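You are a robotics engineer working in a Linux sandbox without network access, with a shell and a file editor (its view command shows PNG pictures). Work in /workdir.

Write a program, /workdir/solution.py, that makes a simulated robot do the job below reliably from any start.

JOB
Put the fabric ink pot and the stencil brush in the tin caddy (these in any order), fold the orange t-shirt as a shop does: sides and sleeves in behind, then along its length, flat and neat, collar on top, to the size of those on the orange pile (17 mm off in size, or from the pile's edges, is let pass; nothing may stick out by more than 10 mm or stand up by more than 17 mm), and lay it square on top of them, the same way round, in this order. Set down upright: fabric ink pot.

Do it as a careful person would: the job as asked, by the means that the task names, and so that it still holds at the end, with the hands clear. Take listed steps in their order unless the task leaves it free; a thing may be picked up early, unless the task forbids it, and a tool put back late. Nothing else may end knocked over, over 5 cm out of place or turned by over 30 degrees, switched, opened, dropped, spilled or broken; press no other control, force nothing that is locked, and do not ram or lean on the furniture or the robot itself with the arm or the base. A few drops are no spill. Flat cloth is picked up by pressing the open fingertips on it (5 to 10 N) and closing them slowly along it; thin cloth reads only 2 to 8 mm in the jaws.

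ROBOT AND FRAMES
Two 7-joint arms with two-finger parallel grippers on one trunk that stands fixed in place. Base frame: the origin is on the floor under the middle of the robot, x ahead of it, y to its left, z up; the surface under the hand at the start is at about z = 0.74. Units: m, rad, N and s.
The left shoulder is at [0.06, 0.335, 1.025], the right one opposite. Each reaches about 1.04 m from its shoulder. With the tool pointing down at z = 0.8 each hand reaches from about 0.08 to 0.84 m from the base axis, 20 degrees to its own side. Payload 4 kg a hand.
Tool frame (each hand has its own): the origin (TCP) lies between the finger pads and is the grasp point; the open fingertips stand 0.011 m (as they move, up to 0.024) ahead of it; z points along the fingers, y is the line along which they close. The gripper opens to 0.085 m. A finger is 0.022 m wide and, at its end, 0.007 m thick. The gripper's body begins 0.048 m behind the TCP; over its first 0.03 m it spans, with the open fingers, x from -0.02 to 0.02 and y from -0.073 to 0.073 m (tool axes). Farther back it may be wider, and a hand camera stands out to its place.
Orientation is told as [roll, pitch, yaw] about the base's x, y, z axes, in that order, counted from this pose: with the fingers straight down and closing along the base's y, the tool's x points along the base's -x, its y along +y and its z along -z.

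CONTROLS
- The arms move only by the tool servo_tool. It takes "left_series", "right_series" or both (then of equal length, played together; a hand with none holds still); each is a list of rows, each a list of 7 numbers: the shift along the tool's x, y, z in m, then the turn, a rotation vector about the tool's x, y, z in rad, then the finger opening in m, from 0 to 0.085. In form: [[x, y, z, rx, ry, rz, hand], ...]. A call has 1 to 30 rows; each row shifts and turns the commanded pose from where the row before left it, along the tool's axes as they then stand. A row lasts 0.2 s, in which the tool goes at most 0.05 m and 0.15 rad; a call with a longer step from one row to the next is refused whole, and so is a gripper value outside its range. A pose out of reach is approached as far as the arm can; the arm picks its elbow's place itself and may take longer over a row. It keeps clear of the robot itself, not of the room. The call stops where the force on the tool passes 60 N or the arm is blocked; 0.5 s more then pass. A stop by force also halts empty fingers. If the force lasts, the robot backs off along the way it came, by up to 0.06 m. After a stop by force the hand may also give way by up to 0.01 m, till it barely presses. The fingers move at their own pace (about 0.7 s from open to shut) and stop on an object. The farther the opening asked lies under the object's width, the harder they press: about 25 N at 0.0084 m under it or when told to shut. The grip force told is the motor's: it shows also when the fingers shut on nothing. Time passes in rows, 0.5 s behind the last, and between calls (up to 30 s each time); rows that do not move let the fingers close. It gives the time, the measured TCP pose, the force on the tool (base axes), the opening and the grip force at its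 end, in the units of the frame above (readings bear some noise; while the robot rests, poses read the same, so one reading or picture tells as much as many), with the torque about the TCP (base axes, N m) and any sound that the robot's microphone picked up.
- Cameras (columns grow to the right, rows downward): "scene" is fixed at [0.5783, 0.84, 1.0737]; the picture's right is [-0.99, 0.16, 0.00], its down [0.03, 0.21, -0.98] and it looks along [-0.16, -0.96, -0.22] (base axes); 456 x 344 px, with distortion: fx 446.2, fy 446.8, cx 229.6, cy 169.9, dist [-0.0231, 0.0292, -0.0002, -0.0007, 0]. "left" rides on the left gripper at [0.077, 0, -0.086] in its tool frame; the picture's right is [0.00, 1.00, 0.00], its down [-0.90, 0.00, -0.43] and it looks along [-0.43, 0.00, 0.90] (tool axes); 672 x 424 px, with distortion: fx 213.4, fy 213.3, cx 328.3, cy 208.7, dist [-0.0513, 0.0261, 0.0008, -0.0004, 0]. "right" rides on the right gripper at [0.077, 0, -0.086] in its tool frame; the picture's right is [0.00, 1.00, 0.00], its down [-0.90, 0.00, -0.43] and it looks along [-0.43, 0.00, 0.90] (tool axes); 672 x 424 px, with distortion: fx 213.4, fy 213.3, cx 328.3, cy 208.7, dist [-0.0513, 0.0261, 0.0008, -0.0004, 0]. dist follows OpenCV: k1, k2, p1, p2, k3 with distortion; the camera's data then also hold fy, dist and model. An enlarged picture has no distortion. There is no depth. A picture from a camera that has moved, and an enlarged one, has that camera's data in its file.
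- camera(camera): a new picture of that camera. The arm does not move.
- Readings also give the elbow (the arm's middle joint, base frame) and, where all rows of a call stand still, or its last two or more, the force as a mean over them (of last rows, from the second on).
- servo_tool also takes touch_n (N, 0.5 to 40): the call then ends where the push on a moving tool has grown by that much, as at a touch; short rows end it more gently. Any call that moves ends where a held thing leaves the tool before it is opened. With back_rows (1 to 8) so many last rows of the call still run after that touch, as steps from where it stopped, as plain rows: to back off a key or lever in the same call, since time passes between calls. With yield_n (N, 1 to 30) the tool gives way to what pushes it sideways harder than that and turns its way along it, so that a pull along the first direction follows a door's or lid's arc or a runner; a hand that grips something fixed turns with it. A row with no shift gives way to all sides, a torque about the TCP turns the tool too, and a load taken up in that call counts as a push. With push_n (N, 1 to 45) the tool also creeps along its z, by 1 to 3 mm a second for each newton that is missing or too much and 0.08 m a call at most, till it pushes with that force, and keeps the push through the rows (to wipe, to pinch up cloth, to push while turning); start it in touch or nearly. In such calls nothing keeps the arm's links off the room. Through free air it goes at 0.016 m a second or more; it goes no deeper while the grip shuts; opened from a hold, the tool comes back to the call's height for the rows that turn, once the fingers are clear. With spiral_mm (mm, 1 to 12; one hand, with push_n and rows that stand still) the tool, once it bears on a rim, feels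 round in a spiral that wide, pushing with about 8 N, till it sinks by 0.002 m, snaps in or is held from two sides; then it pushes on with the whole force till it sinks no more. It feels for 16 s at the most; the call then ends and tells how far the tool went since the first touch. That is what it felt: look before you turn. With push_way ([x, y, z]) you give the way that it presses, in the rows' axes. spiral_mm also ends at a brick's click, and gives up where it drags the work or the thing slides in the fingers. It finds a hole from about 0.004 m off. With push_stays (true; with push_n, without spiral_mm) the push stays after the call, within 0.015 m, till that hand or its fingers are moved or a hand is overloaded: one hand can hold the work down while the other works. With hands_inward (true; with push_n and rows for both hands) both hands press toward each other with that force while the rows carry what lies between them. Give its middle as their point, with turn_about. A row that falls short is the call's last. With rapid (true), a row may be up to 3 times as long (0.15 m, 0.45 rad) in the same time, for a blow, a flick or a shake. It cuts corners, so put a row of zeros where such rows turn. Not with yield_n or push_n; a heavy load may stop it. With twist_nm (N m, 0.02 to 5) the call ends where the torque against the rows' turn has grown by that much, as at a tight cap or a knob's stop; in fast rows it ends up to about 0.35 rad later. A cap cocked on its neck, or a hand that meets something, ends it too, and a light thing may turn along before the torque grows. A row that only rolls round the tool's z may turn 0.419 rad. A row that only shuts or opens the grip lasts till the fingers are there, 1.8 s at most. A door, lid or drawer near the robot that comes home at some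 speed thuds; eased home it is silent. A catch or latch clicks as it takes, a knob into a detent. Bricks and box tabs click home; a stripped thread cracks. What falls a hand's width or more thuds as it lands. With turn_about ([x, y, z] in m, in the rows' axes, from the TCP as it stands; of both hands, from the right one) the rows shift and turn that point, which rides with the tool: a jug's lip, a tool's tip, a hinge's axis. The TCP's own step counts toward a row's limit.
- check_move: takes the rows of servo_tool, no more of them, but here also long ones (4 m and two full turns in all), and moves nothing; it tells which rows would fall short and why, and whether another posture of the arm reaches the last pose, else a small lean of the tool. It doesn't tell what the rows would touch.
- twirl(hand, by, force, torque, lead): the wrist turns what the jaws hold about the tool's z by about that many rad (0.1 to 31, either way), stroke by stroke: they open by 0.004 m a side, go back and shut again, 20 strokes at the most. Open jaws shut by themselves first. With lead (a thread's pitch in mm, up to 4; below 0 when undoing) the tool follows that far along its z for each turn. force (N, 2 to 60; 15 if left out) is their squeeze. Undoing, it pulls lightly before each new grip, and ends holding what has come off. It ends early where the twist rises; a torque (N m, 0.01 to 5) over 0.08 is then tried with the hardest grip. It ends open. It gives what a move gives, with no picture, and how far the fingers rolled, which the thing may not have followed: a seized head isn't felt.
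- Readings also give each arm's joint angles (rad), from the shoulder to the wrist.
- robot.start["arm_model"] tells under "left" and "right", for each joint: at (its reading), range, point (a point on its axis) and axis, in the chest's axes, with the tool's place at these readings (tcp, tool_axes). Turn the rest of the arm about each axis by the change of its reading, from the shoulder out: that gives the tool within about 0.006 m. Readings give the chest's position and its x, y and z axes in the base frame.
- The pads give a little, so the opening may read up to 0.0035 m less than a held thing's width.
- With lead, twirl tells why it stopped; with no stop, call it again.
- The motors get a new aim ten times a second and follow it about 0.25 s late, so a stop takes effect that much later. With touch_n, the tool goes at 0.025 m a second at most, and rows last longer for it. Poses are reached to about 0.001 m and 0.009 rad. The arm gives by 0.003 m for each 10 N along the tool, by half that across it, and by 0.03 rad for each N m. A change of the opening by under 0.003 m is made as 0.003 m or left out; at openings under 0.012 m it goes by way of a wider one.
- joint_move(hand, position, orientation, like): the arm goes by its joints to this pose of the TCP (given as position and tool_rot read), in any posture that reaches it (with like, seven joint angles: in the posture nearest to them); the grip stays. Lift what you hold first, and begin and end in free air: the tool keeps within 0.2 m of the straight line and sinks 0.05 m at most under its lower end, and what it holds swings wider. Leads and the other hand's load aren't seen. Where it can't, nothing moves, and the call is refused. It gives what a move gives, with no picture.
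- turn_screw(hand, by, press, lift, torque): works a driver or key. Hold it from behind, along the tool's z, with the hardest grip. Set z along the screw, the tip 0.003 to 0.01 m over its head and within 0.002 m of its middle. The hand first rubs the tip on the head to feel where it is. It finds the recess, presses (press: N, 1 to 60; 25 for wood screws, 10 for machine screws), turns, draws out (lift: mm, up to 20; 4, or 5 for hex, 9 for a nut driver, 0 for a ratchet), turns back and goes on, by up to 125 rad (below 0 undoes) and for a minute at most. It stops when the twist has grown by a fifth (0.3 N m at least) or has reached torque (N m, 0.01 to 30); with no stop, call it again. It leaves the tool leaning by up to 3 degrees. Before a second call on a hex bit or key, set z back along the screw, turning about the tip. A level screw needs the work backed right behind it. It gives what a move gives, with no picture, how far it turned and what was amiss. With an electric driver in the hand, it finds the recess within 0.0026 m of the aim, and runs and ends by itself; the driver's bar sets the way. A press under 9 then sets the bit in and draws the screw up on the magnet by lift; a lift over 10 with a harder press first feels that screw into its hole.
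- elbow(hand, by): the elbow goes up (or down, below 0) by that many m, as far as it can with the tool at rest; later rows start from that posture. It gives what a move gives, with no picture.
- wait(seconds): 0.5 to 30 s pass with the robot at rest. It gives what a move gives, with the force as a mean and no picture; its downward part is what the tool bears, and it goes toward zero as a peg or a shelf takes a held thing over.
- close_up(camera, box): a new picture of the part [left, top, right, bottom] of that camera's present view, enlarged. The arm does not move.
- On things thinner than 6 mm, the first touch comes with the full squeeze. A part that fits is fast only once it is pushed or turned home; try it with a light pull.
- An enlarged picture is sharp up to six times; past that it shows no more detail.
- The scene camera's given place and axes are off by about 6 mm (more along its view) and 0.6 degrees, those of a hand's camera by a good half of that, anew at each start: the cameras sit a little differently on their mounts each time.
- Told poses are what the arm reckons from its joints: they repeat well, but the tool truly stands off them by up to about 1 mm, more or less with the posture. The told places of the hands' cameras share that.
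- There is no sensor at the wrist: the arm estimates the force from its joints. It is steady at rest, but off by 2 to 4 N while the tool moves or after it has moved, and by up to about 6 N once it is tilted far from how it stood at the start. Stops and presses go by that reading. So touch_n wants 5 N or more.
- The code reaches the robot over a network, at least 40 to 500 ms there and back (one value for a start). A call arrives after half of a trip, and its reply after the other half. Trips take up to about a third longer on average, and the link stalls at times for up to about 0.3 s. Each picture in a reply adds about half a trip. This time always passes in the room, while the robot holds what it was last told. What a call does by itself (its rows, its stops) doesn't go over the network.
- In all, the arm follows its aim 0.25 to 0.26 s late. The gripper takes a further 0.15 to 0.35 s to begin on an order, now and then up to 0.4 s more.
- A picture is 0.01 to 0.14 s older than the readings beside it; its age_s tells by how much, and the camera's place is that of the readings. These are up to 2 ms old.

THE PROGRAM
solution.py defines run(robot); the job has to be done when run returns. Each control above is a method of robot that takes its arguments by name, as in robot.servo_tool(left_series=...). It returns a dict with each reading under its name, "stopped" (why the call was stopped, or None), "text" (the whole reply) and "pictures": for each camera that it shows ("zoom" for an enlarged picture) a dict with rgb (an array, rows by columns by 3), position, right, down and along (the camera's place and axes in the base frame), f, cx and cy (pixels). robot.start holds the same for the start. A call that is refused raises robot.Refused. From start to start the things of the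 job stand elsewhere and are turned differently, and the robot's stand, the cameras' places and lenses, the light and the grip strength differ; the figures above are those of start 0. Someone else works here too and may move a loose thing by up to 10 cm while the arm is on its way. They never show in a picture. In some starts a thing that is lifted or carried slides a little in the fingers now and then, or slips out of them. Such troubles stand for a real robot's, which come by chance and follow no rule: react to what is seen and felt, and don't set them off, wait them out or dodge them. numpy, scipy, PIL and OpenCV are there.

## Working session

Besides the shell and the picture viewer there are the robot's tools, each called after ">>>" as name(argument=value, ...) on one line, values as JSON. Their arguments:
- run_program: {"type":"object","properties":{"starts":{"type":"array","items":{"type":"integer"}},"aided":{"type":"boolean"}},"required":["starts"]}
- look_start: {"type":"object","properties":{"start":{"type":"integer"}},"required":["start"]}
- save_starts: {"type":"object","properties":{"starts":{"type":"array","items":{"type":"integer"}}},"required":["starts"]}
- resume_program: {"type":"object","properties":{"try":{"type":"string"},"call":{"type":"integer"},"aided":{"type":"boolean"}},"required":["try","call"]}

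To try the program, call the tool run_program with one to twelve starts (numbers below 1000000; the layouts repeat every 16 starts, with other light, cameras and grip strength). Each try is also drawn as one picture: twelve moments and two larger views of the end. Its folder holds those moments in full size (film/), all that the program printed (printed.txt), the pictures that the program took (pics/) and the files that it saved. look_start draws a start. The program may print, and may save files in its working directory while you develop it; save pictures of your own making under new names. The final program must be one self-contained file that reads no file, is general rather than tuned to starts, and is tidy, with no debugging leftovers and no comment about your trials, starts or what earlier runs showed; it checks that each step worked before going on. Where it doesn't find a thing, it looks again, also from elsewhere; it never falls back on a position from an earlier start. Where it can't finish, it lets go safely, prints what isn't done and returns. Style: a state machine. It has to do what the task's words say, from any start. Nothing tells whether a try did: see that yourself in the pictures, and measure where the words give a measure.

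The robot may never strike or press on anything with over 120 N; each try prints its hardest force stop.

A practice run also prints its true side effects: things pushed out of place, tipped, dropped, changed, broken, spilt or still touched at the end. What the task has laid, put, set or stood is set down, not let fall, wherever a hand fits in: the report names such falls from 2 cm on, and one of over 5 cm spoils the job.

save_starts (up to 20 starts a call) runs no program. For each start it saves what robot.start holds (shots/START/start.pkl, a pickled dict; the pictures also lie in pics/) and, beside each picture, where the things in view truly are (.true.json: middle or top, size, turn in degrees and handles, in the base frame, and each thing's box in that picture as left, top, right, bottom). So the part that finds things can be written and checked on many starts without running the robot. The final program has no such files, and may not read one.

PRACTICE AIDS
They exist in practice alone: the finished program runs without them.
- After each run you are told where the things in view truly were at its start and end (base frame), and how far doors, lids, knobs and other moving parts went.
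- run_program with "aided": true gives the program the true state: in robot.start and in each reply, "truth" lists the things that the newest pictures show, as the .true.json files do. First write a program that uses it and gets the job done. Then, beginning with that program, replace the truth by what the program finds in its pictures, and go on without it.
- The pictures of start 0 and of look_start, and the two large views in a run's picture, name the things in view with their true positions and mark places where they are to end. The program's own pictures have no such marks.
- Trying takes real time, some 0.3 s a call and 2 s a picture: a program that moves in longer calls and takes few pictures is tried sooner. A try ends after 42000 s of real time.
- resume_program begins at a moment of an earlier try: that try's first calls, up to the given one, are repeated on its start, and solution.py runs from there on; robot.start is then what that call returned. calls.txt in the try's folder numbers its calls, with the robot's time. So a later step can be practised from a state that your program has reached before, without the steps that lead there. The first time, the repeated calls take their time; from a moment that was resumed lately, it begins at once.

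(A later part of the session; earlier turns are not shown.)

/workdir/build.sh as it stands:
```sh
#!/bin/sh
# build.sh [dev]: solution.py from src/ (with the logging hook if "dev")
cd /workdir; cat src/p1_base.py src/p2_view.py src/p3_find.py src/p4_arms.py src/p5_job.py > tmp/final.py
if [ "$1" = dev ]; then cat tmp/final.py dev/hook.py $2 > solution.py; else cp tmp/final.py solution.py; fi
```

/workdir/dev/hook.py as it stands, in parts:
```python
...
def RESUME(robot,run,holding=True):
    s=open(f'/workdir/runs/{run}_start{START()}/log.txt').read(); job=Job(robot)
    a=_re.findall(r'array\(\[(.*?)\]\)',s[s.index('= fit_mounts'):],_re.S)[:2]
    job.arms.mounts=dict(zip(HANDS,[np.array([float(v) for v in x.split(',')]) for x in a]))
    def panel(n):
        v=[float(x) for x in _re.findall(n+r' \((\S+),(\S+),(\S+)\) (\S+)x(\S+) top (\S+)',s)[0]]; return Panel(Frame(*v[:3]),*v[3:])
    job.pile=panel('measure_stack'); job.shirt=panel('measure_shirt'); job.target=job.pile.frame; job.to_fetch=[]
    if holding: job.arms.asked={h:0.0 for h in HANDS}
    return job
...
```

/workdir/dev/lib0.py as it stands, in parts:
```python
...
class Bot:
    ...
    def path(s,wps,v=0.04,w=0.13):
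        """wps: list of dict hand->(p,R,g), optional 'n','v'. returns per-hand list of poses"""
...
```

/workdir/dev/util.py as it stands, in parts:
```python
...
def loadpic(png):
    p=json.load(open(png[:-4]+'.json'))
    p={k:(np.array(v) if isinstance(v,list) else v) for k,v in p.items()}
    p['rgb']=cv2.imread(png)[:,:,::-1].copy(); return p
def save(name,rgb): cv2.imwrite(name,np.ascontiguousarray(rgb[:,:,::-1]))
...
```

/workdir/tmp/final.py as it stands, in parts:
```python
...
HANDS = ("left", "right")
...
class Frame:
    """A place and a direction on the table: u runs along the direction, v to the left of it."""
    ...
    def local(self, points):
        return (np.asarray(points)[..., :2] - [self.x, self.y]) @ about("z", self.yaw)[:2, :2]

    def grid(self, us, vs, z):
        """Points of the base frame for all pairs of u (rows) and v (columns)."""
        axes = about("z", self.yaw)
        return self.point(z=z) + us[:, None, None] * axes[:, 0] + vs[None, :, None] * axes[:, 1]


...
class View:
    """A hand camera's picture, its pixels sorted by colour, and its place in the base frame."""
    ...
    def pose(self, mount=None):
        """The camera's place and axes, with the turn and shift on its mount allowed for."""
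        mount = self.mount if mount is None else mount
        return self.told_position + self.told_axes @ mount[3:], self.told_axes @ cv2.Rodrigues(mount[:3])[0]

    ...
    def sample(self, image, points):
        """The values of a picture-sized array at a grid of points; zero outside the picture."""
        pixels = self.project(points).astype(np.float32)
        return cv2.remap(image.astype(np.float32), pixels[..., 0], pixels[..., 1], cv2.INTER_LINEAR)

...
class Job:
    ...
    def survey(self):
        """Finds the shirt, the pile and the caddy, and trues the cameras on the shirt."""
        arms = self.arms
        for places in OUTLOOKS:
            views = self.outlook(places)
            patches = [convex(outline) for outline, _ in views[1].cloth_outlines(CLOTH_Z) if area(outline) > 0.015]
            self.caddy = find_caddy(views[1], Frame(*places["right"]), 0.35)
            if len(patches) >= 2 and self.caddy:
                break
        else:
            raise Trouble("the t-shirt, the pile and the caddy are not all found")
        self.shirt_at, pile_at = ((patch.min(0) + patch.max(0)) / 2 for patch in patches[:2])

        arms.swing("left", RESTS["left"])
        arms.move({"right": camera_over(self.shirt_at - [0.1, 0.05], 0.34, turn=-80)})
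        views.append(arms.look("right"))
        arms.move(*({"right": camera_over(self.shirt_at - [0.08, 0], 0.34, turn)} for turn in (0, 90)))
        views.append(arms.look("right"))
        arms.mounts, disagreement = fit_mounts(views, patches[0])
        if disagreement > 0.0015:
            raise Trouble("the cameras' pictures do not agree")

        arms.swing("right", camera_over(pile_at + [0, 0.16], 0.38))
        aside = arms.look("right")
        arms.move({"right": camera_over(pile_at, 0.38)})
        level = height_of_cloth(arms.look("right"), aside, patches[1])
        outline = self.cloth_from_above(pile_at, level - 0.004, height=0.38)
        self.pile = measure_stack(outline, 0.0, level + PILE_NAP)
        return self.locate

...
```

```bash
cd /workdir; cat src/p3_find.py; cat dev/ed.py dev/tab.py dev/ev.py dev/chk.py dev/offline.py dev/util.py; ls runs | tail -14
```

```text
# ---------------------------------------------------------------- the shirt, the pile and the caddy

@dataclass(frozen=True)
class Panel:
    """A flat thing: its frame lies in its middle, with u along its length."""
    frame: Frame
    length: float
    width: float
    top: float = CLOTH_Z

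    @property
    def foot(self):
        """Its frame, moved to the middle of the end where u is least."""
        return self.frame.moved(u=-self.length / 2)

    def distance(self, point):
        """How far a point lies outside it, seen from above; below zero inside."""
        return float(np.max(np.abs(self.frame.local(point)) - [self.length / 2, self.width / 2]))


def measure_shirt(outline):
    """The open shirt as a panel as wide as its body, with u from the hem to the collar."""
    points = outline[::3]
    tree = cKDTree(outline)
    centre = Frame(*middle(outline))

    def lopsidedness(x):
        frame = centre.moved(turn=x[0]).moved(v=x[1] / 100)
        mirrored = frame.local(points) * [1, -1] @ about("z", frame.yaw)[:2, :2].T + [frame.x, frame.y]
        return np.minimum(tree.query(mirrored)[0], 0.02).mean()

    rough = min(range(-90, 90, 3), key=lambda turn: lopsidedness([turn, 0]))
    fit = minimize(lopsidedness, [rough, 0], method="Nelder-Mead",
                   options={"initial_simplex": [[rough, 0], [rough + 1, 0], [rough, 0.3]], "xatol": 0.01})
    frame = centre.moved(turn=fit.x[0]).moved(v=fit.x[1] / 100)
    u, v = frame.local(outline).T
    if u[np.abs(v).argmax()] < 0:            # the sleeves are at the collar's end
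        frame, u, v = frame.moved(turn=180), -u, -v
    hem = np.median(u[(u < 0) & (np.abs(v) < 0.1)])
    body = (u > hem + 0.02) & (u < hem + 0.15)
    shirt = Panel(frame.moved(u=(hem + u.max()) / 2), u.max() - hem, 2 * np.median(np.abs(v[body])))
    return shirt if fit.fun < 0.005 and 0.3 < shirt.length < 0.6 and np.ptp(v) > shirt.width + 0.05 else None


def side_line(outline, frame, side, span):
    """The edge on one side (1 left, -1 right) of a frame's u axis as a line v = offset + slope * u."""
    u, v = frame.local(outline).T
    chosen = (u > span[0]) & (u < span[1]) & (side * v > 0)
    if chosen.sum() < 20:
        raise Trouble("an edge of the cloth is not where it should be")
    return robust_line(u[chosen], v[chosen])


def midline(outline, yaw):
    """A frame on the line midway between the side edges of folded cloth, and the width there."""
    frame = Frame(*middle(outline), yaw)
    for _ in range(2):
        u = frame.local(outline)[:, 0]
        left, right = (side_line(outline, frame, side, (u.min() + 0.025, u.max() - 0.04)) for side in (1, -1))
        frame = frame.moved(v=(left[0] + right[0]) / 2, turn=np.degrees(left[1] + right[1]) / 2)
    return frame, left[0] - right[0]


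def measure_strip(outline, yaw):
    """The shirt with both sides folded in, with u from the hem to the collar."""
    frame, width = midline(outline, yaw)
    u, v = frame.local(outline).T
    hem = np.median(u[(u < 0) & (np.abs(v) < 0.4 * width)])
    return Panel(frame.moved(u=(hem + u.max()) / 2), u.max() - hem, width)


def measure_stack(outline, yaw, top):
    """The box round a folded shirt, whose print may reach its edge; u runs about along `yaw`."""
    outline = convex(outline)
    frame, _ = midline(outline, yaw)
    seen = frame.local(outline)
    return Panel(frame.moved(*(seen.min(0) + seen.max(0)) / 2), *np.ptp(seen, axis=0), top)


CADDY = Panel(Frame(0, 0), length=0.12, width=0.17, top=TABLE_Z + 0.03)
CADDY_FLOOR_Z = TABLE_Z + 0.003
CADDY_WALL = 0.007


def find_caddy(view, near, reach):
    """The grey rectangle of the caddy's size with wood around it, within `reach` of a frame."""
    step, border = 0.002, 0.014
    inside = np.ones((round(CADDY.length / step), round(CADDY.width / step)), np.float32)
    inside = np.pad(inside, round(border / step))
    ring = 1 - inside
    span = np.arange(-reach - 0.1, reach + 0.1, step)

    def best_at(turn):
        frame = Frame(near.x, near.y, turn)
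        points = frame.grid(span, span, CADDY.top)
        grey, wood, clear = (view.sample(mask, points) for mask in (view.masks["grey"], view.masks["warm"], view.clear))

        def total(image, kernel):
            return cv2.matchTemplate(image, kernel, cv2.TM_CCORR) / kernel.sum()

        filled = total(clear - 2 * wood, inside) / np.maximum(total(clear, inside), 0.6)
        framed = total(wood - grey, ring) / np.maximum(total(clear, ring), 0.5)
        score = (filled + framed) / 2 * (total(grey, inside) > 0.25)
        i, j = np.unravel_index(score.argmax(), score.shape)
        offset = span[0] + step * (np.array([i, j]) + (np.array(inside.shape) - 1) / 2)
        return score[i, j], frame.moved(*offset)

    def best_of(turns):
        return max((best_at(turn) for turn in turns), key=lambda found: found[0])

    score, frame = best_of(best_of(range(-90, 90, 10))[1].yaw + np.arange(-6, 7, 1.5))
    return replace(CADDY, frame=frame) if score > 0.6 else None


# ---------------------------------------------------------------- the pot and the brush

@dataclass(frozen=True)
class Kind:
    """A round thing, known in a picture by one part of one colour."""
    name: str
    height: float
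    radius: float
    core: str                # the View's mask that shows the core of that part
    colour: str              # and the one that shows all of it
    profile: tuple           # that part: (distance from the thing's middle along its axis, radius)
    hold: float              # where along its axis it is gripped


POT = Kind("fabric ink pot", 0.052, 0.024, "dark", "dark", ((0.015, 0.0235), (0.026, 0.0235)), 0.012)
BRUSH = Kind("stencil brush", 0.094, 0.012, "blue", "bluish",
             ((-0.006, 0.011), (0.012, 0.012), (0.043, 0.008), (0.047, 0.005)), 0.012)


@dataclass(frozen=True)
class Thing:
    """A pot or brush on the table or over it. When it lies, the frame's u runs from its foot to its top."""
    kind: Kind
    frame: Frame
    upright: bool
    floor: float = TABLE_Z

    def point(self, along=0.0):
        if self.upright:
            return self.frame.point(z=self.floor + self.kind.height / 2 + along)
        return self.frame.point(u=along, z=self.floor + self.kind.radius)

    def surface(self):
        """Points all over the coloured part."""
        angles = np.linspace(0, 2 * np.pi, 20, endpoint=False)[:, None]
        first = heading(self.frame.yaw) if self.upright else UP
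        circle = np.cos(angles) * first + np.sin(angles) * heading(self.frame.yaw + 90)
        return np.vstack([self.point(along) + radius * circle for along, radius in self.kind.profile])


def agreement(thing, view, least_in_view=0.6):
    """Overlap (0 to 1) of the thing's coloured part with that colour in the picture."""
    hull = cv2.convexHull(view.project(thing.surface()).astype(np.float32))[:, 0]
    border = 0.2 * np.sqrt(area(hull)) + 2
    low = np.maximum(hull.min(0) - border, 0).astype(int)
    high = np.minimum(hull.max(0) + border + 1, view.clear.shape[::-1]).astype(int)
    if (high - low).min() < 4:
        return 0.0
    size, scale = high - low, 4
    fine = np.zeros(size[::-1] * scale, np.uint8)
    cv2.fillConvexPoly(fine, np.round(((hull - low + 0.5) * scale - 0.5) * 16).astype(np.int32), 255, shift=4)
    window = np.s_[low[1]:high[1], low[0]:high[0]]
    model = cv2.resize(fine, tuple(map(int, size)), interpolation=cv2.INTER_AREA) / 255 * view.clear[window]
    if model.sum() < least_in_view * area(hull) + 1:
        return 0.0
    seen = view.masks[thing.kind.colour][window]
    return np.minimum(model, seen).sum() / np.maximum(model, seen).sum()


def mean_agreement(thing, views):
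    """The agreement in the two views that show the thing best."""
    return np.mean(sorted(agreement(thing, view) for view in views)[-2:])


def guesses(kind, view):
    """For each patch of the right colour and about the right size, the poses that could show so."""
    mask = cv2.morphologyEx(view.masks[kind.core].astype(np.uint8), cv2.MORPH_OPEN, np.ones((3, 3), np.uint8))
    _, _, stats, centres = cv2.connectedComponentsWithStats(mask)
    along = np.mean([ring[0] for ring in kind.profile])
    for size, centre in zip(stats[1:, cv2.CC_STAT_AREA], centres[1:]):
        for upright, yaw in [(True, 0)] + [(False, yaw) for yaw in range(0, 360, 20)]:
            offset = Thing(kind, Frame(0, 0, yaw), upright).point(along)
            x, y, _ = view.ground([centre], offset[2])[0] - offset
            thing = Thing(kind, Frame(x, y, yaw), upright)
            if not 0.25 < size / (area(cv2.convexHull(view.project(thing.surface()).astype(np.float32))) + 1) < 4:
                break
            yield thing


def settle(thing, views):
    """The pose near this one that agrees best with the views."""
    def posed(x):
        turn = 0 if thing.upright else 3 * x[2]
        return replace(thing, frame=thing.frame.moved(x[0] / 1000, x[1] / 1000, turn))

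    fit = minimize(lambda x: -mean_agreement(posed(x), views), np.zeros(3), method="Nelder-Mead",
                   options={"initial_simplex": np.vstack([np.zeros(3), 3 * np.eye(3)]), "xatol": 0.2, "fatol": 0.002})
    return -fit.fun, posed(fit.x)


def find_thing(kind, views, near, reach, upright=None):
    """The pot or brush within `reach` of a point, as all these views show it; None if they don't."""
    found = [thing for view in views for thing in guesses(kind, view)
             if np.linalg.norm(thing.point()[:2] - near[:2]) < reach and upright in (None, thing.upright)]
    found.sort(key=lambda thing: -mean_agreement(thing, views))
    best = [thing for thing in found if thing.upright][:2] + [thing for thing in found if not thing.upright][:4]
    score, thing = max((settle(thing, views) for thing in best), key=lambda fit: fit[0], default=(0, None))
    return thing if score > 0.55 else None


def sag_of(thing, view):
    """How much lower than this the hand's own camera sees a thing that the hand holds."""
    poses = [replace(thing, frame=thing.frame.moved(u=ahead), floor=thing.floor - sag)
             for sag in np.arange(-0.004, 0.031, 0.002) for ahead in np.arange(-0.009, 0.01, 0.0015)]
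    return thing.floor - max(poses, key=lambda pose: agreement(pose, view, 0.2)).floor

class Ed:
    def __init__(s,p): s.p='/workdir/src/'+p; s.s=open(s.p).read()
    def __call__(s,a,b):
        assert s.s.count(a)==1,(a,s.s.count(a)); s.s=s.s.replace(a,b); open(s.p,'w').write(s.s); return s
base,view,find,arms,job=(Ed(p) for p in('p1_base.py','p2_view.py','p3_find.py','p4_arms.py','p5_job.py'))
# tab.py RUN: packets' corners against the pile's box, in mm
import sys,glob,re,ast,numpy as np; sys.path.insert(0,'/workdir/dev')
from ev import pile
for d in sorted(glob.glob(f'runs/{sys.argv[1]}_start*'),key=lambda s:int(s.split('start')[1])):
    s=int(d.split('start')[1]); px,py,yaw=pile(s); L=open(d+'/log.txt').read()
    g=lambda p:(re.findall(p,L) or [''])[-1]
    print(s,g(r'VAR \d+ (.*)'),'strip',g(r'measure_strip \S+ (\S+)'),'pinch',[tuple(round(float(v)*1e3,1) for v in x) for x in re.findall(r'PINCH \w+ (\S+) (\S+)',L)])
    a=np.radians(yaw); R=np.array([[np.cos(a),-np.sin(a)],[np.sin(a),np.cos(a)]])
    for tag,t in re.findall(r'TRUTH (lay\d|inspect\w*) (.*)',L):
        t=ast.literal_eval(t); c=(np.array(t['corners'])[:,:2]-[px,py])@R*1e3; n=(np.array(t['neck'][:2])-[px,py])@R*1e3
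        k=lambda su,sv:c[np.argmax(c@[su,sv])]
        print('    %-8s far L %4.0f R %4.0f | near L %4.0f R %4.0f u %4.0f %4.0f| neck %4.0f %4.0f | top %.3f'%(tag,k(1,1)[1]-94.5,k(1,-1)[1]+94.5,k(-1,1)[1]-94.5,k(-1,-1)[1]+94.5,k(-1,1)[0]+114.5,k(-1,-1)[0]+114.5,n[0]-114.5,n[1],t['top_z']))
# ev.py RUN [extra zooms] [starts...] -> tmp/m.png: last right picture from above with the true pile box, and the last zooms
import sys,glob,cv2,numpy as np; sys.path.insert(0,'/workdir/dev')
from util import *
def pile(s):
    s%=16
    return {5:(0.536,-0.41,1),10:(0.536,-0.41,1),13:(0.586,-0.36,1),8:(0.530,-0.359,0)}.get(s,(0.536,-0.36,1))
def tile(d,extra=0):
    s=int(d.split('start')[1]); px,py,yaw=pile(s)
    f=sorted(glob.glob(d+'/pics/*_right.png'))[-1]; p=loadpic(f)
    im=np.ascontiguousarray(ortho(p,0.80,px-0.15,px+0.1495,py-0.15,py+0.1495,0.001))[:300,:300].copy()
    a=np.radians(yaw); R=np.array([[np.cos(a),-np.sin(a)],[np.sin(a),np.cos(a)]])
    q=np.array([[1,1],[1,-1],[-1,-1],[-1,1]])*[0.1145,0.0945]@R.T
    cv2.polylines(im,[np.round(150-q[:,::-1]*1000).astype(np.int32)],True,(0,255,0),1)
    cv2.putText(im,d.split('/')[-1],(2,12),0,0.45,(0,0,255),1); out=[im]
    for z in sorted(glob.glob(d+'/pics/*_zoom.png'))[::-1][:1+extra]:
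        a=cv2.imread(z)[:,:,::-1]; k=min(360/a.shape[1],300/a.shape[0]); a=cv2.resize(a,None,fx=k,fy=k,interpolation=cv2.INTER_AREA)
        out.append(np.pad(a,((0,300-a.shape[0]),(0,360-a.shape[1]),(0,0))))
    o=np.hstack(out); return np.pad(o,((0,0),(0,300+360*(1+extra)-o.shape[1]),(0,0)))
if __name__=='__main__':
    ex=int(sys.argv[2]) if len(sys.argv)>2 else 0; n=3 if ex==0 else 2
    D=sorted(glob.glob(f'runs/{sys.argv[1]}_start*'),key=lambda s:int(s.split('start')[1]))
    if sys.argv[3:]: D=[d for d in D if d.split('start')[1] in sys.argv[3:]]
    T=[tile(d,ex) for d in D]
    T+=[np.zeros_like(T[0])]*(-len(T)%n)
    save('tmp/m.png',np.vstack([np.hstack(T[i:i+n]) for i in range(0,len(T),n)]))
# chk.py xN.py VARS LAYOUTS [filter words]: offline clearance check of an experiment
import sys,io,contextlib; sys.path.insert(0,'/workdir/dev')
import offline
src=open(sys.argv[1]).read().split('#RUN')[0]; words=sys.argv[4:] or ['pinch_middle','hang','lay_on','release','inspect']
for i in map(int,sys.argv[2].split(',')):
    print('=====',i)
    for n in map(int,sys.argv[3].split(',')):
        b=io.StringIO()
        with contextlib.redirect_stdout(b): offline.dry(n,1,extra='\n'+src+f'\nV=VAR[{i}]\n')
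        for l in b.getvalue().split('\n'):
            if any(w in l for w in words+['TROUBLE','layout']): print(l.split('|')[0][:200])
# kinematic dry run of the final program with stubbed perception: python3 dev/offline.py 0 5 13 ...
import sys,json; sys.path.insert(0,'/workdir/dev')
from sim import *
def dry(n,verbose=1,patch=None,extra=''):
    G={'__name__':'__main__'}; exec(open('/workdir/tmp/final.py').read()+extra,G); Frame,Panel,Thing=G['Frame'],G['Panel'],G['Thing']
    T={t['name']+str(t['centre'][2]>0.76 if 'fold' in t['name'] else ''):t for c in('scene','left','right') for t in json.load(open(f'/workdir/shots/{n}/pics/000_{c}.true.json'))['things'] if 'centre' in t}
    px,py,_=T['folded orange t-shirtTrue']['centre']; sx,sy,_=T['orange t-shirt']['centre']; ox,oy=sx-0.646,sy+0.005
    f=Fake(n,verbose); f.wall=-0.51+oy; job=G['Job'](f); A=job.arms
    rect=lambda x0,x1,y0,y1: G['convex'](np.array([[x0,y0],[x1,y0],[x1,y1],[x0,y1]]))
    things={K:Thing(K,Frame(*T[K.name]['centre'][:2],T[K.name]['yaw']),T[K.name]['tilt']<45) for K in(G['POT'],G['BRUSH'])}
    if patch: patch(G,things)
    class V:
        def cloth_outlines(s,z): return [(rect(0.415+ox,0.86+ox,-0.2+oy,0.19+oy),1),(rect(px-.11,px+.11,py-.0925,py+.0925),1)]
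        def cloth_at(s,p,z):
            if p[1]<py+0.1: return s.cloth_outlines(z)[1][0]
            return rect(0.427+ox,(0.68 if f.tag=='pinch_second_side' else 0.612)+ox,-0.22+oy+G.get('ROOM',-0.01),0.225+oy+G.get('ROOM',-0.01))
    A.look=lambda h: V()
    G['find_caddy']=lambda *a: G['replace'](G['CADDY'],frame=Frame(0.735+ox,-0.365+oy)); G['fit_mounts']=lambda *a:({},0); G['height_of_cloth']=lambda *a:0.772
    G['measure_shirt']=lambda o: Panel(Frame(0.6375+ox,-0.005+oy),0.445,0.33)
    G['find_thing']=lambda K,*a: things[K]; G['sag_of']=lambda *a: 0.0
    A.width=lambda h: A.asked[h]+(0.011 if A.asked[h]>0 and job.grip and f.tag in('take','carry_across','carry_to_caddy','set_down') else 0.006 if A.asked[h]==0 else 0)
    st=job.survey; seq=[]
    while st:
        f.tag=st.__name__
        if f.tag=='set_down': things[job.thing.kind]=job.thing
        if f.tag=='take': seq.append(f'{job.grip.hand[0]}{job.grip.turn:.0f}/{job.grip.lean}')
        try: st=st()
        except G['Trouble'] as e: print('TROUBLE',f.tag,e); break
    print('layout',n,'t=%.0f'%f.t,seq)
if __name__=='__main__':
    for n in sys.argv[1:]: dry(int(n))
import numpy as np, cv2, json, pickle
def project(pic, P):
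    P=np.asarray(P,float); d=P-np.asarray(pic['position'])
    z=d@np.asarray(pic['along']); z=np.where(z>1e-3,z,np.nan)
    x=d@np.asarray(pic['right'])/z; y=d@np.asarray(pic['down'])/z
    k1,k2,p1,p2,k3=pic.get('dist',[0]*5) if pic.get('dist') is not None else [0]*5
    r2=x*x+y*y; g=1+r2*(k1+r2*(k2+r2*k3))
    xd=x*g+2*p1*x*y+p2*(r2+2*x*x); yd=y*g+p1*(r2+2*y*y)+2*p2*x*y
    return np.stack([pic['f']*xd+pic['cx'],pic.get('fy',pic['f'])*yd+pic['cy']],-1)
def ortho(pic,z,x0=0.3,x1=1.0,y0=-0.6,y1=0.5,res=0.001):
    xs=np.arange(x1,x0,-res); ys=np.arange(y1,y0,-res)
    X,Y=np.meshgrid(xs,ys,indexing='ij')
    uv=np.nan_to_num(project(pic,np.stack([X,Y,np.full_like(X,z)],-1)),nan=-10).astype(np.float32)
    return cv2.remap(pic['rgb'],uv[...,0],uv[...,1],cv2.INTER_CUBIC)
def grid(img,x1=1.0,y1=0.5,res=0.001,step=0.05):
    img=img.copy(); h,w=img.shape[:2]
    ov=img.copy()
    for x in np.arange(np.floor(x1/step)*step,x1-h*res,-step):
        r=int(round((x1-x)/res)); cv2.line(ov,(0,r),(w,r),(0,255,255),1); cv2.putText(img,f'{x:.2f}',(0,r-2),0,0.4,(0,0,255),1);cv2.putText(ov,f'{x:.2f}',(0,r-2),0,0.4,(0,0,255),1)
    for y in np.arange(np.floor(y1/step)*step,y1-w*res,-step):
        c=int(round((y1-y)/res)); cv2.line(ov,(c,0),(c,h),(0,255,255),1); cv2.putText(img,f'{y:.2f}',(c+2,12),0,0.35,(0,0,255),1);cv2.putText(ov,f'{y:.2f}',(c+2,12),0,0.35,(0,0,255),1)
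    return cv2.addWeighted(img,0.7,ov,0.3,0)
def loadpic(png):
    p=json.load(open(png[:-4]+'.json'))
    p={k:(np.array(v) if isinstance(v,list) else v) for k,v in p.items()}
    p['rgb']=cv2.imread(png)[:,:,::-1].copy(); return p
def save(name,rgb): cv2.imwrite(name,np.ascontiguousarray(rgb[:,:,::-1]))
def start(s): return pickle.load(open(f'/workdir/shots/{s}/start.pkl','rb'))
025_start7
025_start9
026_start0
026_start1
026_start10
026_start11
026_start13
026_start2
026_start3
026_start4
026_start5
026_start6
026_start7
026_start9
```

```bash
cd /workdir; python3 dev/tab.py 026; grep -h "TRACK laid" runs/026_*/log.txt | head -3; python3 - <<'E'
import glob,sys,cv2,numpy as np
T=[]
for s in (0,1,2,3):
    d=f'runs/026_start{s}'
    l=sorted(glob.glob(d+'/pics/*_left.png'))[-1]; r=sorted(glob.glob(d+'/pics/*_right.png'))[-2]
    print(l,r)
    T.append(np.hstack([cv2.imread(l),cv2.imread(r)]))
cv2.imwrite('tmp/m.png',np.vstack(T))
E
```

```text
0 ('hop', 0.047, -0.052, 0.01) strip 0.4373x0.1812 pinch [(4.0, 5.8), (4.7, 4.0), (6.8, 7.6)]
    inspect  far L    2 R   -6 | near L   -4 R    2 u    9    1| neck   -9   -3 | top 0.817
1 ('hop', 0.047, -0.052, 0.01) strip 0.4317x0.1810 pinch [(4.8, 4.8), (4.4, 4.1), (6.1, 8.5)]
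    inspect  far L  -11 R   -9 | near L   -4 R    5 u    7   -2| neck  -16  -16 | top 0.813
2 ('hop', 0.047, -0.052, 0.01) strip 0.4387x0.1801 pinch [(5.3, 3.6), (4.8, 4.4), (6.8, 8.8)]
    inspect  far L  -19 R  -15 | near L   -7 R   13 u    9   -9| neck  -12  -13 | top 0.821
3 ('tent', 0.037, -0.045, 0.0) strip 0.4353x0.1817 pinch [(4.8, 4.5), (4.5, 4.8), (7.7, 7.7)]
    inspect  far L  -10 R   -6 | near L  -15 R    4 u    9    5| neck   -9   -2 | top 0.817
4 ('tent', 0.037, -0.045, 0.0) strip 0.4377x0.1748 pinch [(4.0, 3.5), (5.3, 4.8), (7.3, 9.7)]
    inspect  far L   12 R   -1 | near L  -10 R   10 u   15    2| neck    0   -9 | top 0.820
5 ('hop', 0.037, -0.045, 0.0) strip 0.4370x0.1806 pinch [(4.0, 4.4), (4.0, 4.0), (6.0, 6.4)]
    inspect  far L   21 R   -5 | near L   -5 R    5 u    5    9| neck   -4    9 | top 0.818
6 ('hop', 0.037, -0.045, 0.0) strip 0.4375x0.1825 pinch [(3.6, 3.6), (4.4, 4.0), (6.8, 6.8)]
    inspect  far L   27 R    4 | near L  -13 R   -1 u    6   21| neck   -3   -2 | top 0.826
7 ('tent', 0.037, -0.045, 0.0) strip 0.4352x0.1774 pinch [(3.6, 5.2), (3.9, 4.7), (8.1, 7.5)]
    inspect  far L   15 R   -0 | near L   -9 R    5 u   -1   16| neck   -1   24 | top 0.819
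9 ('hop', 0.037, -0.045, 0.0) strip 0.4245x0.1800 pinch [(4.5, 4.5), (4.5, 2.9), (8.3, 4.8)]
    inspect  far L   12 R    9 | near L  -12 R    1 u   -0   -4| neck  -27   10 | top 0.830
10 ('tent', 0.037, -0.045, 0.0) strip 0.4396x0.1855 pinch [(2.9, 4.3), (4.3, 4.0), (5.6, 7.2)]
    inspect  far L  -17 R  -16 | near L  -11 R   10 u   15   -8| neck  -15  -21 | top 0.824
11 ('hop', 0.037, -0.045, 0.0) strip 0.4355x0.1831 pinch [(4.8, 3.6), (4.0, 5.6), (6.8, 6.8)]
    inspect  far L    1 R    4 | near L   -8 R    4 u   11   11| neck   -4   -3 | top 0.820
13 ('hop', 0.047, -0.052, 0.01) strip 0.4337x0.1806 pinch [(5.5, 5.5), (4.3, 5.1), (5.9, 7.4)]
    inspect  far L   -5 R    5 | near L  -15 R    1 u    6    2| neck  -10   -9 | top 0.818
    TRACK laid [[84, 86, 46], [70, -53, 48], [45, 37, 65], [36, -19, 53]] [[106, -1, 43]] [[96, -99, 53], [101, 98, 56], [-98, 91, 62], [-102, -85, 77]] 0.829
    TRACK laid [[79, 50, 46], [80, -49, 50], [32, 41, 66], [41, -33, 63]] [[99, -16, 43]] [[87, -105, 52], [102, 83, 53], [-98, 91, 69], [-101, -86, 74]] 0.826
    TRACK laid [[79, 47, 63], [58, -63, 47], [36, 26, 61], [48, -11, 51]] [[100, -18, 43]] [[100, 80, 65], [-89, 90, 58], [-100, -85, 54], [84, -107, 46]] 0.829
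runs/026_start0/pics/115_left.png runs/026_start0/pics/116_right.png
runs/026_start1/pics/115_left.png runs/026_start1/pics/116_right.png
runs/026_start2/pics/115_left.png runs/026_start2/pics/116_right.png
runs/026_start3/pics/134_left.png runs/026_start3/pics/135_right.png
```

View /workdir/tmp/m.png

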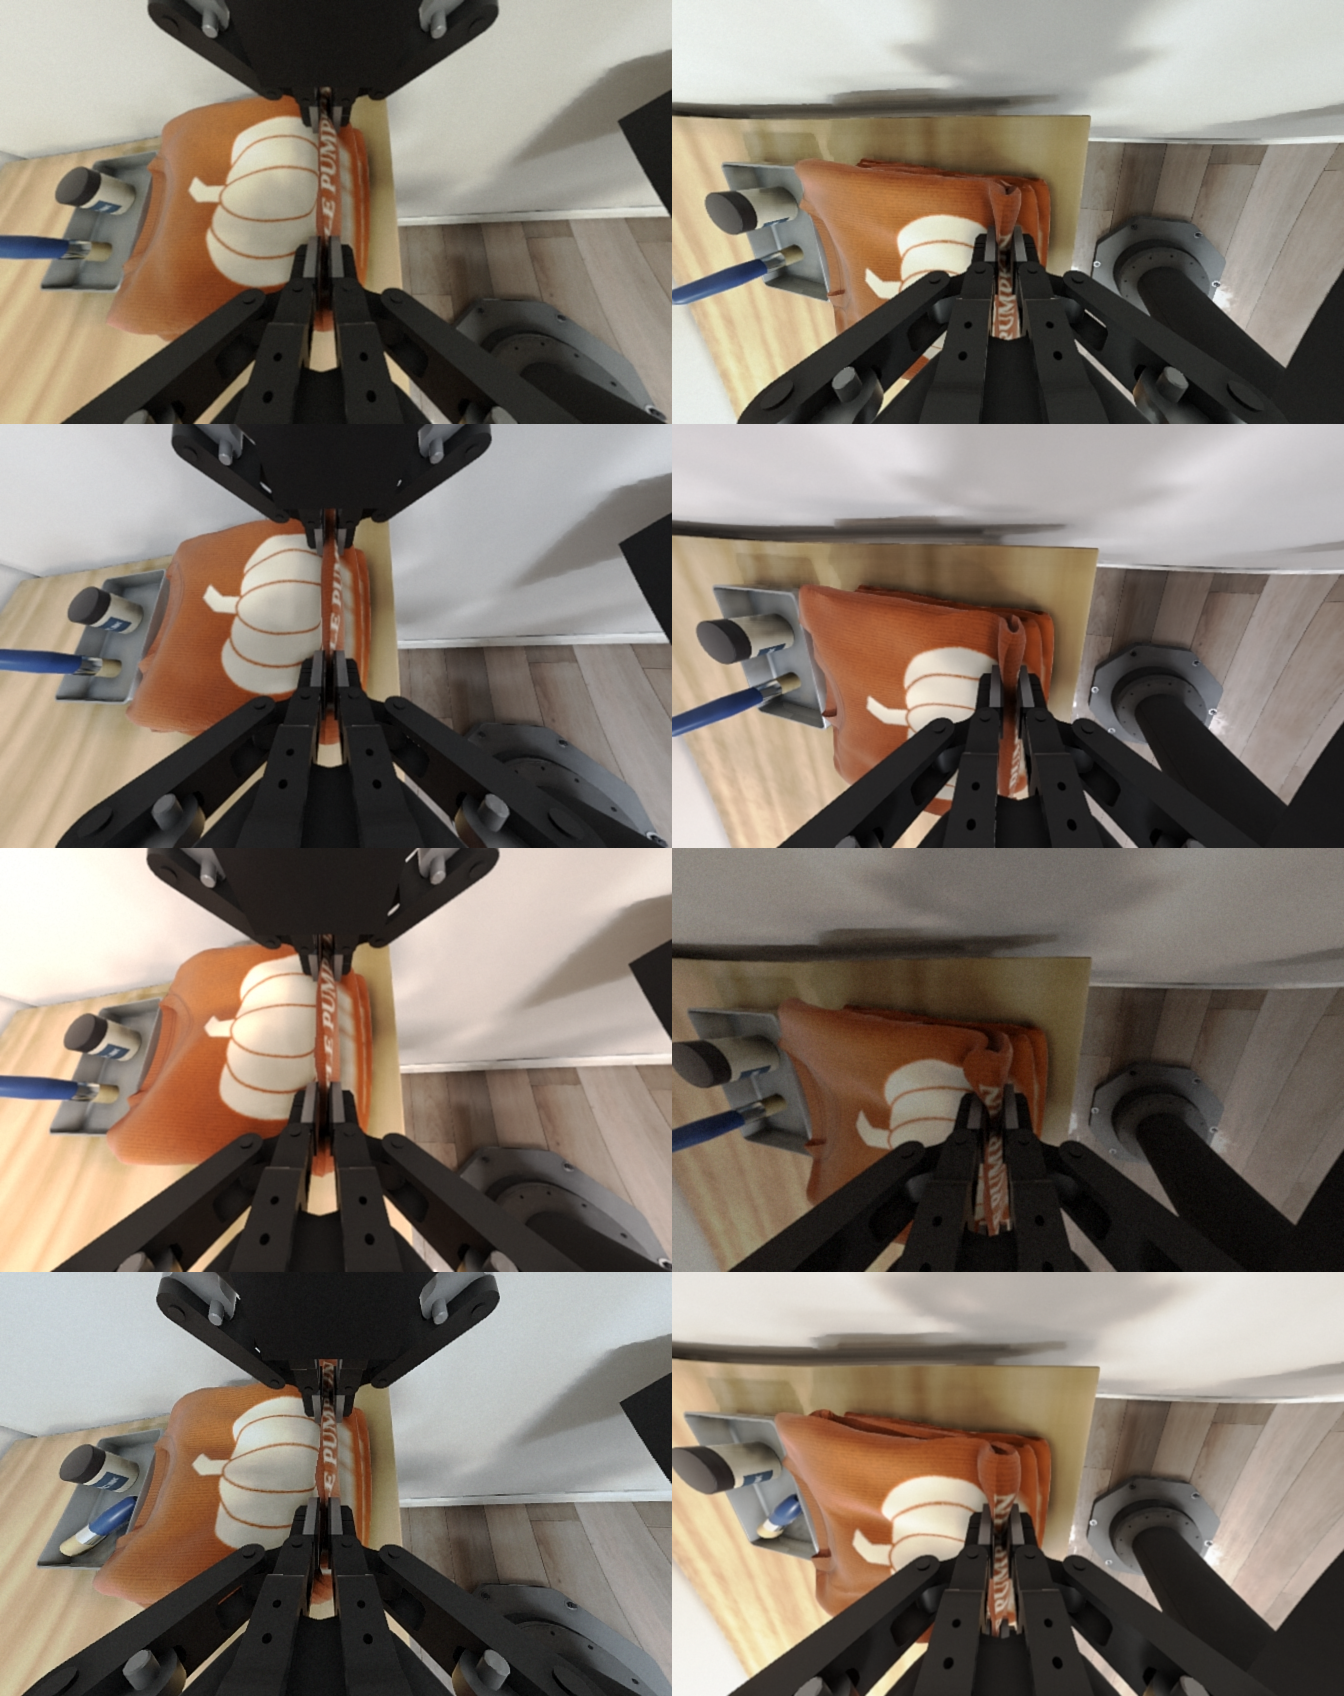

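```bash
cd /workdir; cat > dev/laid.py <<'E'
import sys,glob,re,ast,cv2,numpy as np; sys.path.insert(0,'/workdir/dev')
from util import *
from ev import pile
G={'__name__':'x'}; exec(open('/workdir/tmp/final.py').read(),G); globals().update({k:G[k] for k in('View','Frame','HANDS')})
def mounts(d):
    s=open(d+'/log.txt').read(); a=re.findall(r'array\(\[(.*?)\]\)',s[s.index('= fit_mounts'):],re.S)[:2]
    return dict(zip(HANDS,[np.array([float(v) for v in x.split(',')]) for x in a]))
def pileof(d):
    s=open(d+'/log.txt').read(); v=[float(x) for x in re.findall(r'measure_stack \((\S+),(\S+),(\S+)\) (\S+)x(\S+) top (\S+)',s)[0]]; return G['Panel'](Frame(*v[:3]),*v[3:])
if __name__=='__main__':
  T=[]
  for s in (0,1,2,13,3,4,5,6,7,9,10,11):
    d=f'runs/026_start{s}'; M=mounts(d); P=pileof(d)
    f={'left':sorted(glob.glob(d+'/pics/*_left.png'))[-1],'right':sorted(glob.glob(d+'/pics/*_right.png'))[-2]}
    t=re.findall(r'TRACK laid (\[\[.*?\]\]) (\[\[.*?\]\]) (\[\[.*?\]\])',open(d+'/log.txt').read())[-1]; C=np.array(ast.literal_eval(t[2]))
    row=[]
    for h in HANDS:
        v=View(h,loadpic(f[h]),0.007,M[h]); us=np.arange(0.16,-0.14,-0.001); vs=np.arange(0.15,-0.15,-0.001)
        im=v.sample(loadpic(f[h])['rgb'],P.frame.grid(us,vs,P.top+0.012)).astype(np.uint8).copy()
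        cv2.rectangle(im,(int(150-P.width*500),int(160-P.length*500)),(int(150+P.width*500),int(160+P.length*500)),(0,255,0),1)
        for c in C: cv2.circle(im,(int(150-c[1]),int(160-c[0])),3,(0,0,255),1)
        cv2.putText(im,str(s),(2,12),0,0.45,(0,0,255),1); row.append(im)
        if s==0: print(h,P.frame.local(v.pose()[0]),v.pose()[0][2]-P.top,P)
    T.append(np.hstack(row))
  save('tmp/m.png',np.vstack([np.hstack(T[i:i+3]) for i in range(0,12,3)]))
E
./build.sh; python3 dev/laid.py
```

```text
left [-0.12846291  0.06324045] 0.1506786899999999 Panel(frame=Frame(x=0.5358, y=-0.3624, yaw=1.4), length=0.2161, width=0.1839, top=0.783)
right [-0.12246123 -0.10941436] 0.14558788 Panel(frame=Frame(x=0.5358, y=-0.3624, yaw=1.4), length=0.2161, width=0.1839, top=0.783)
```

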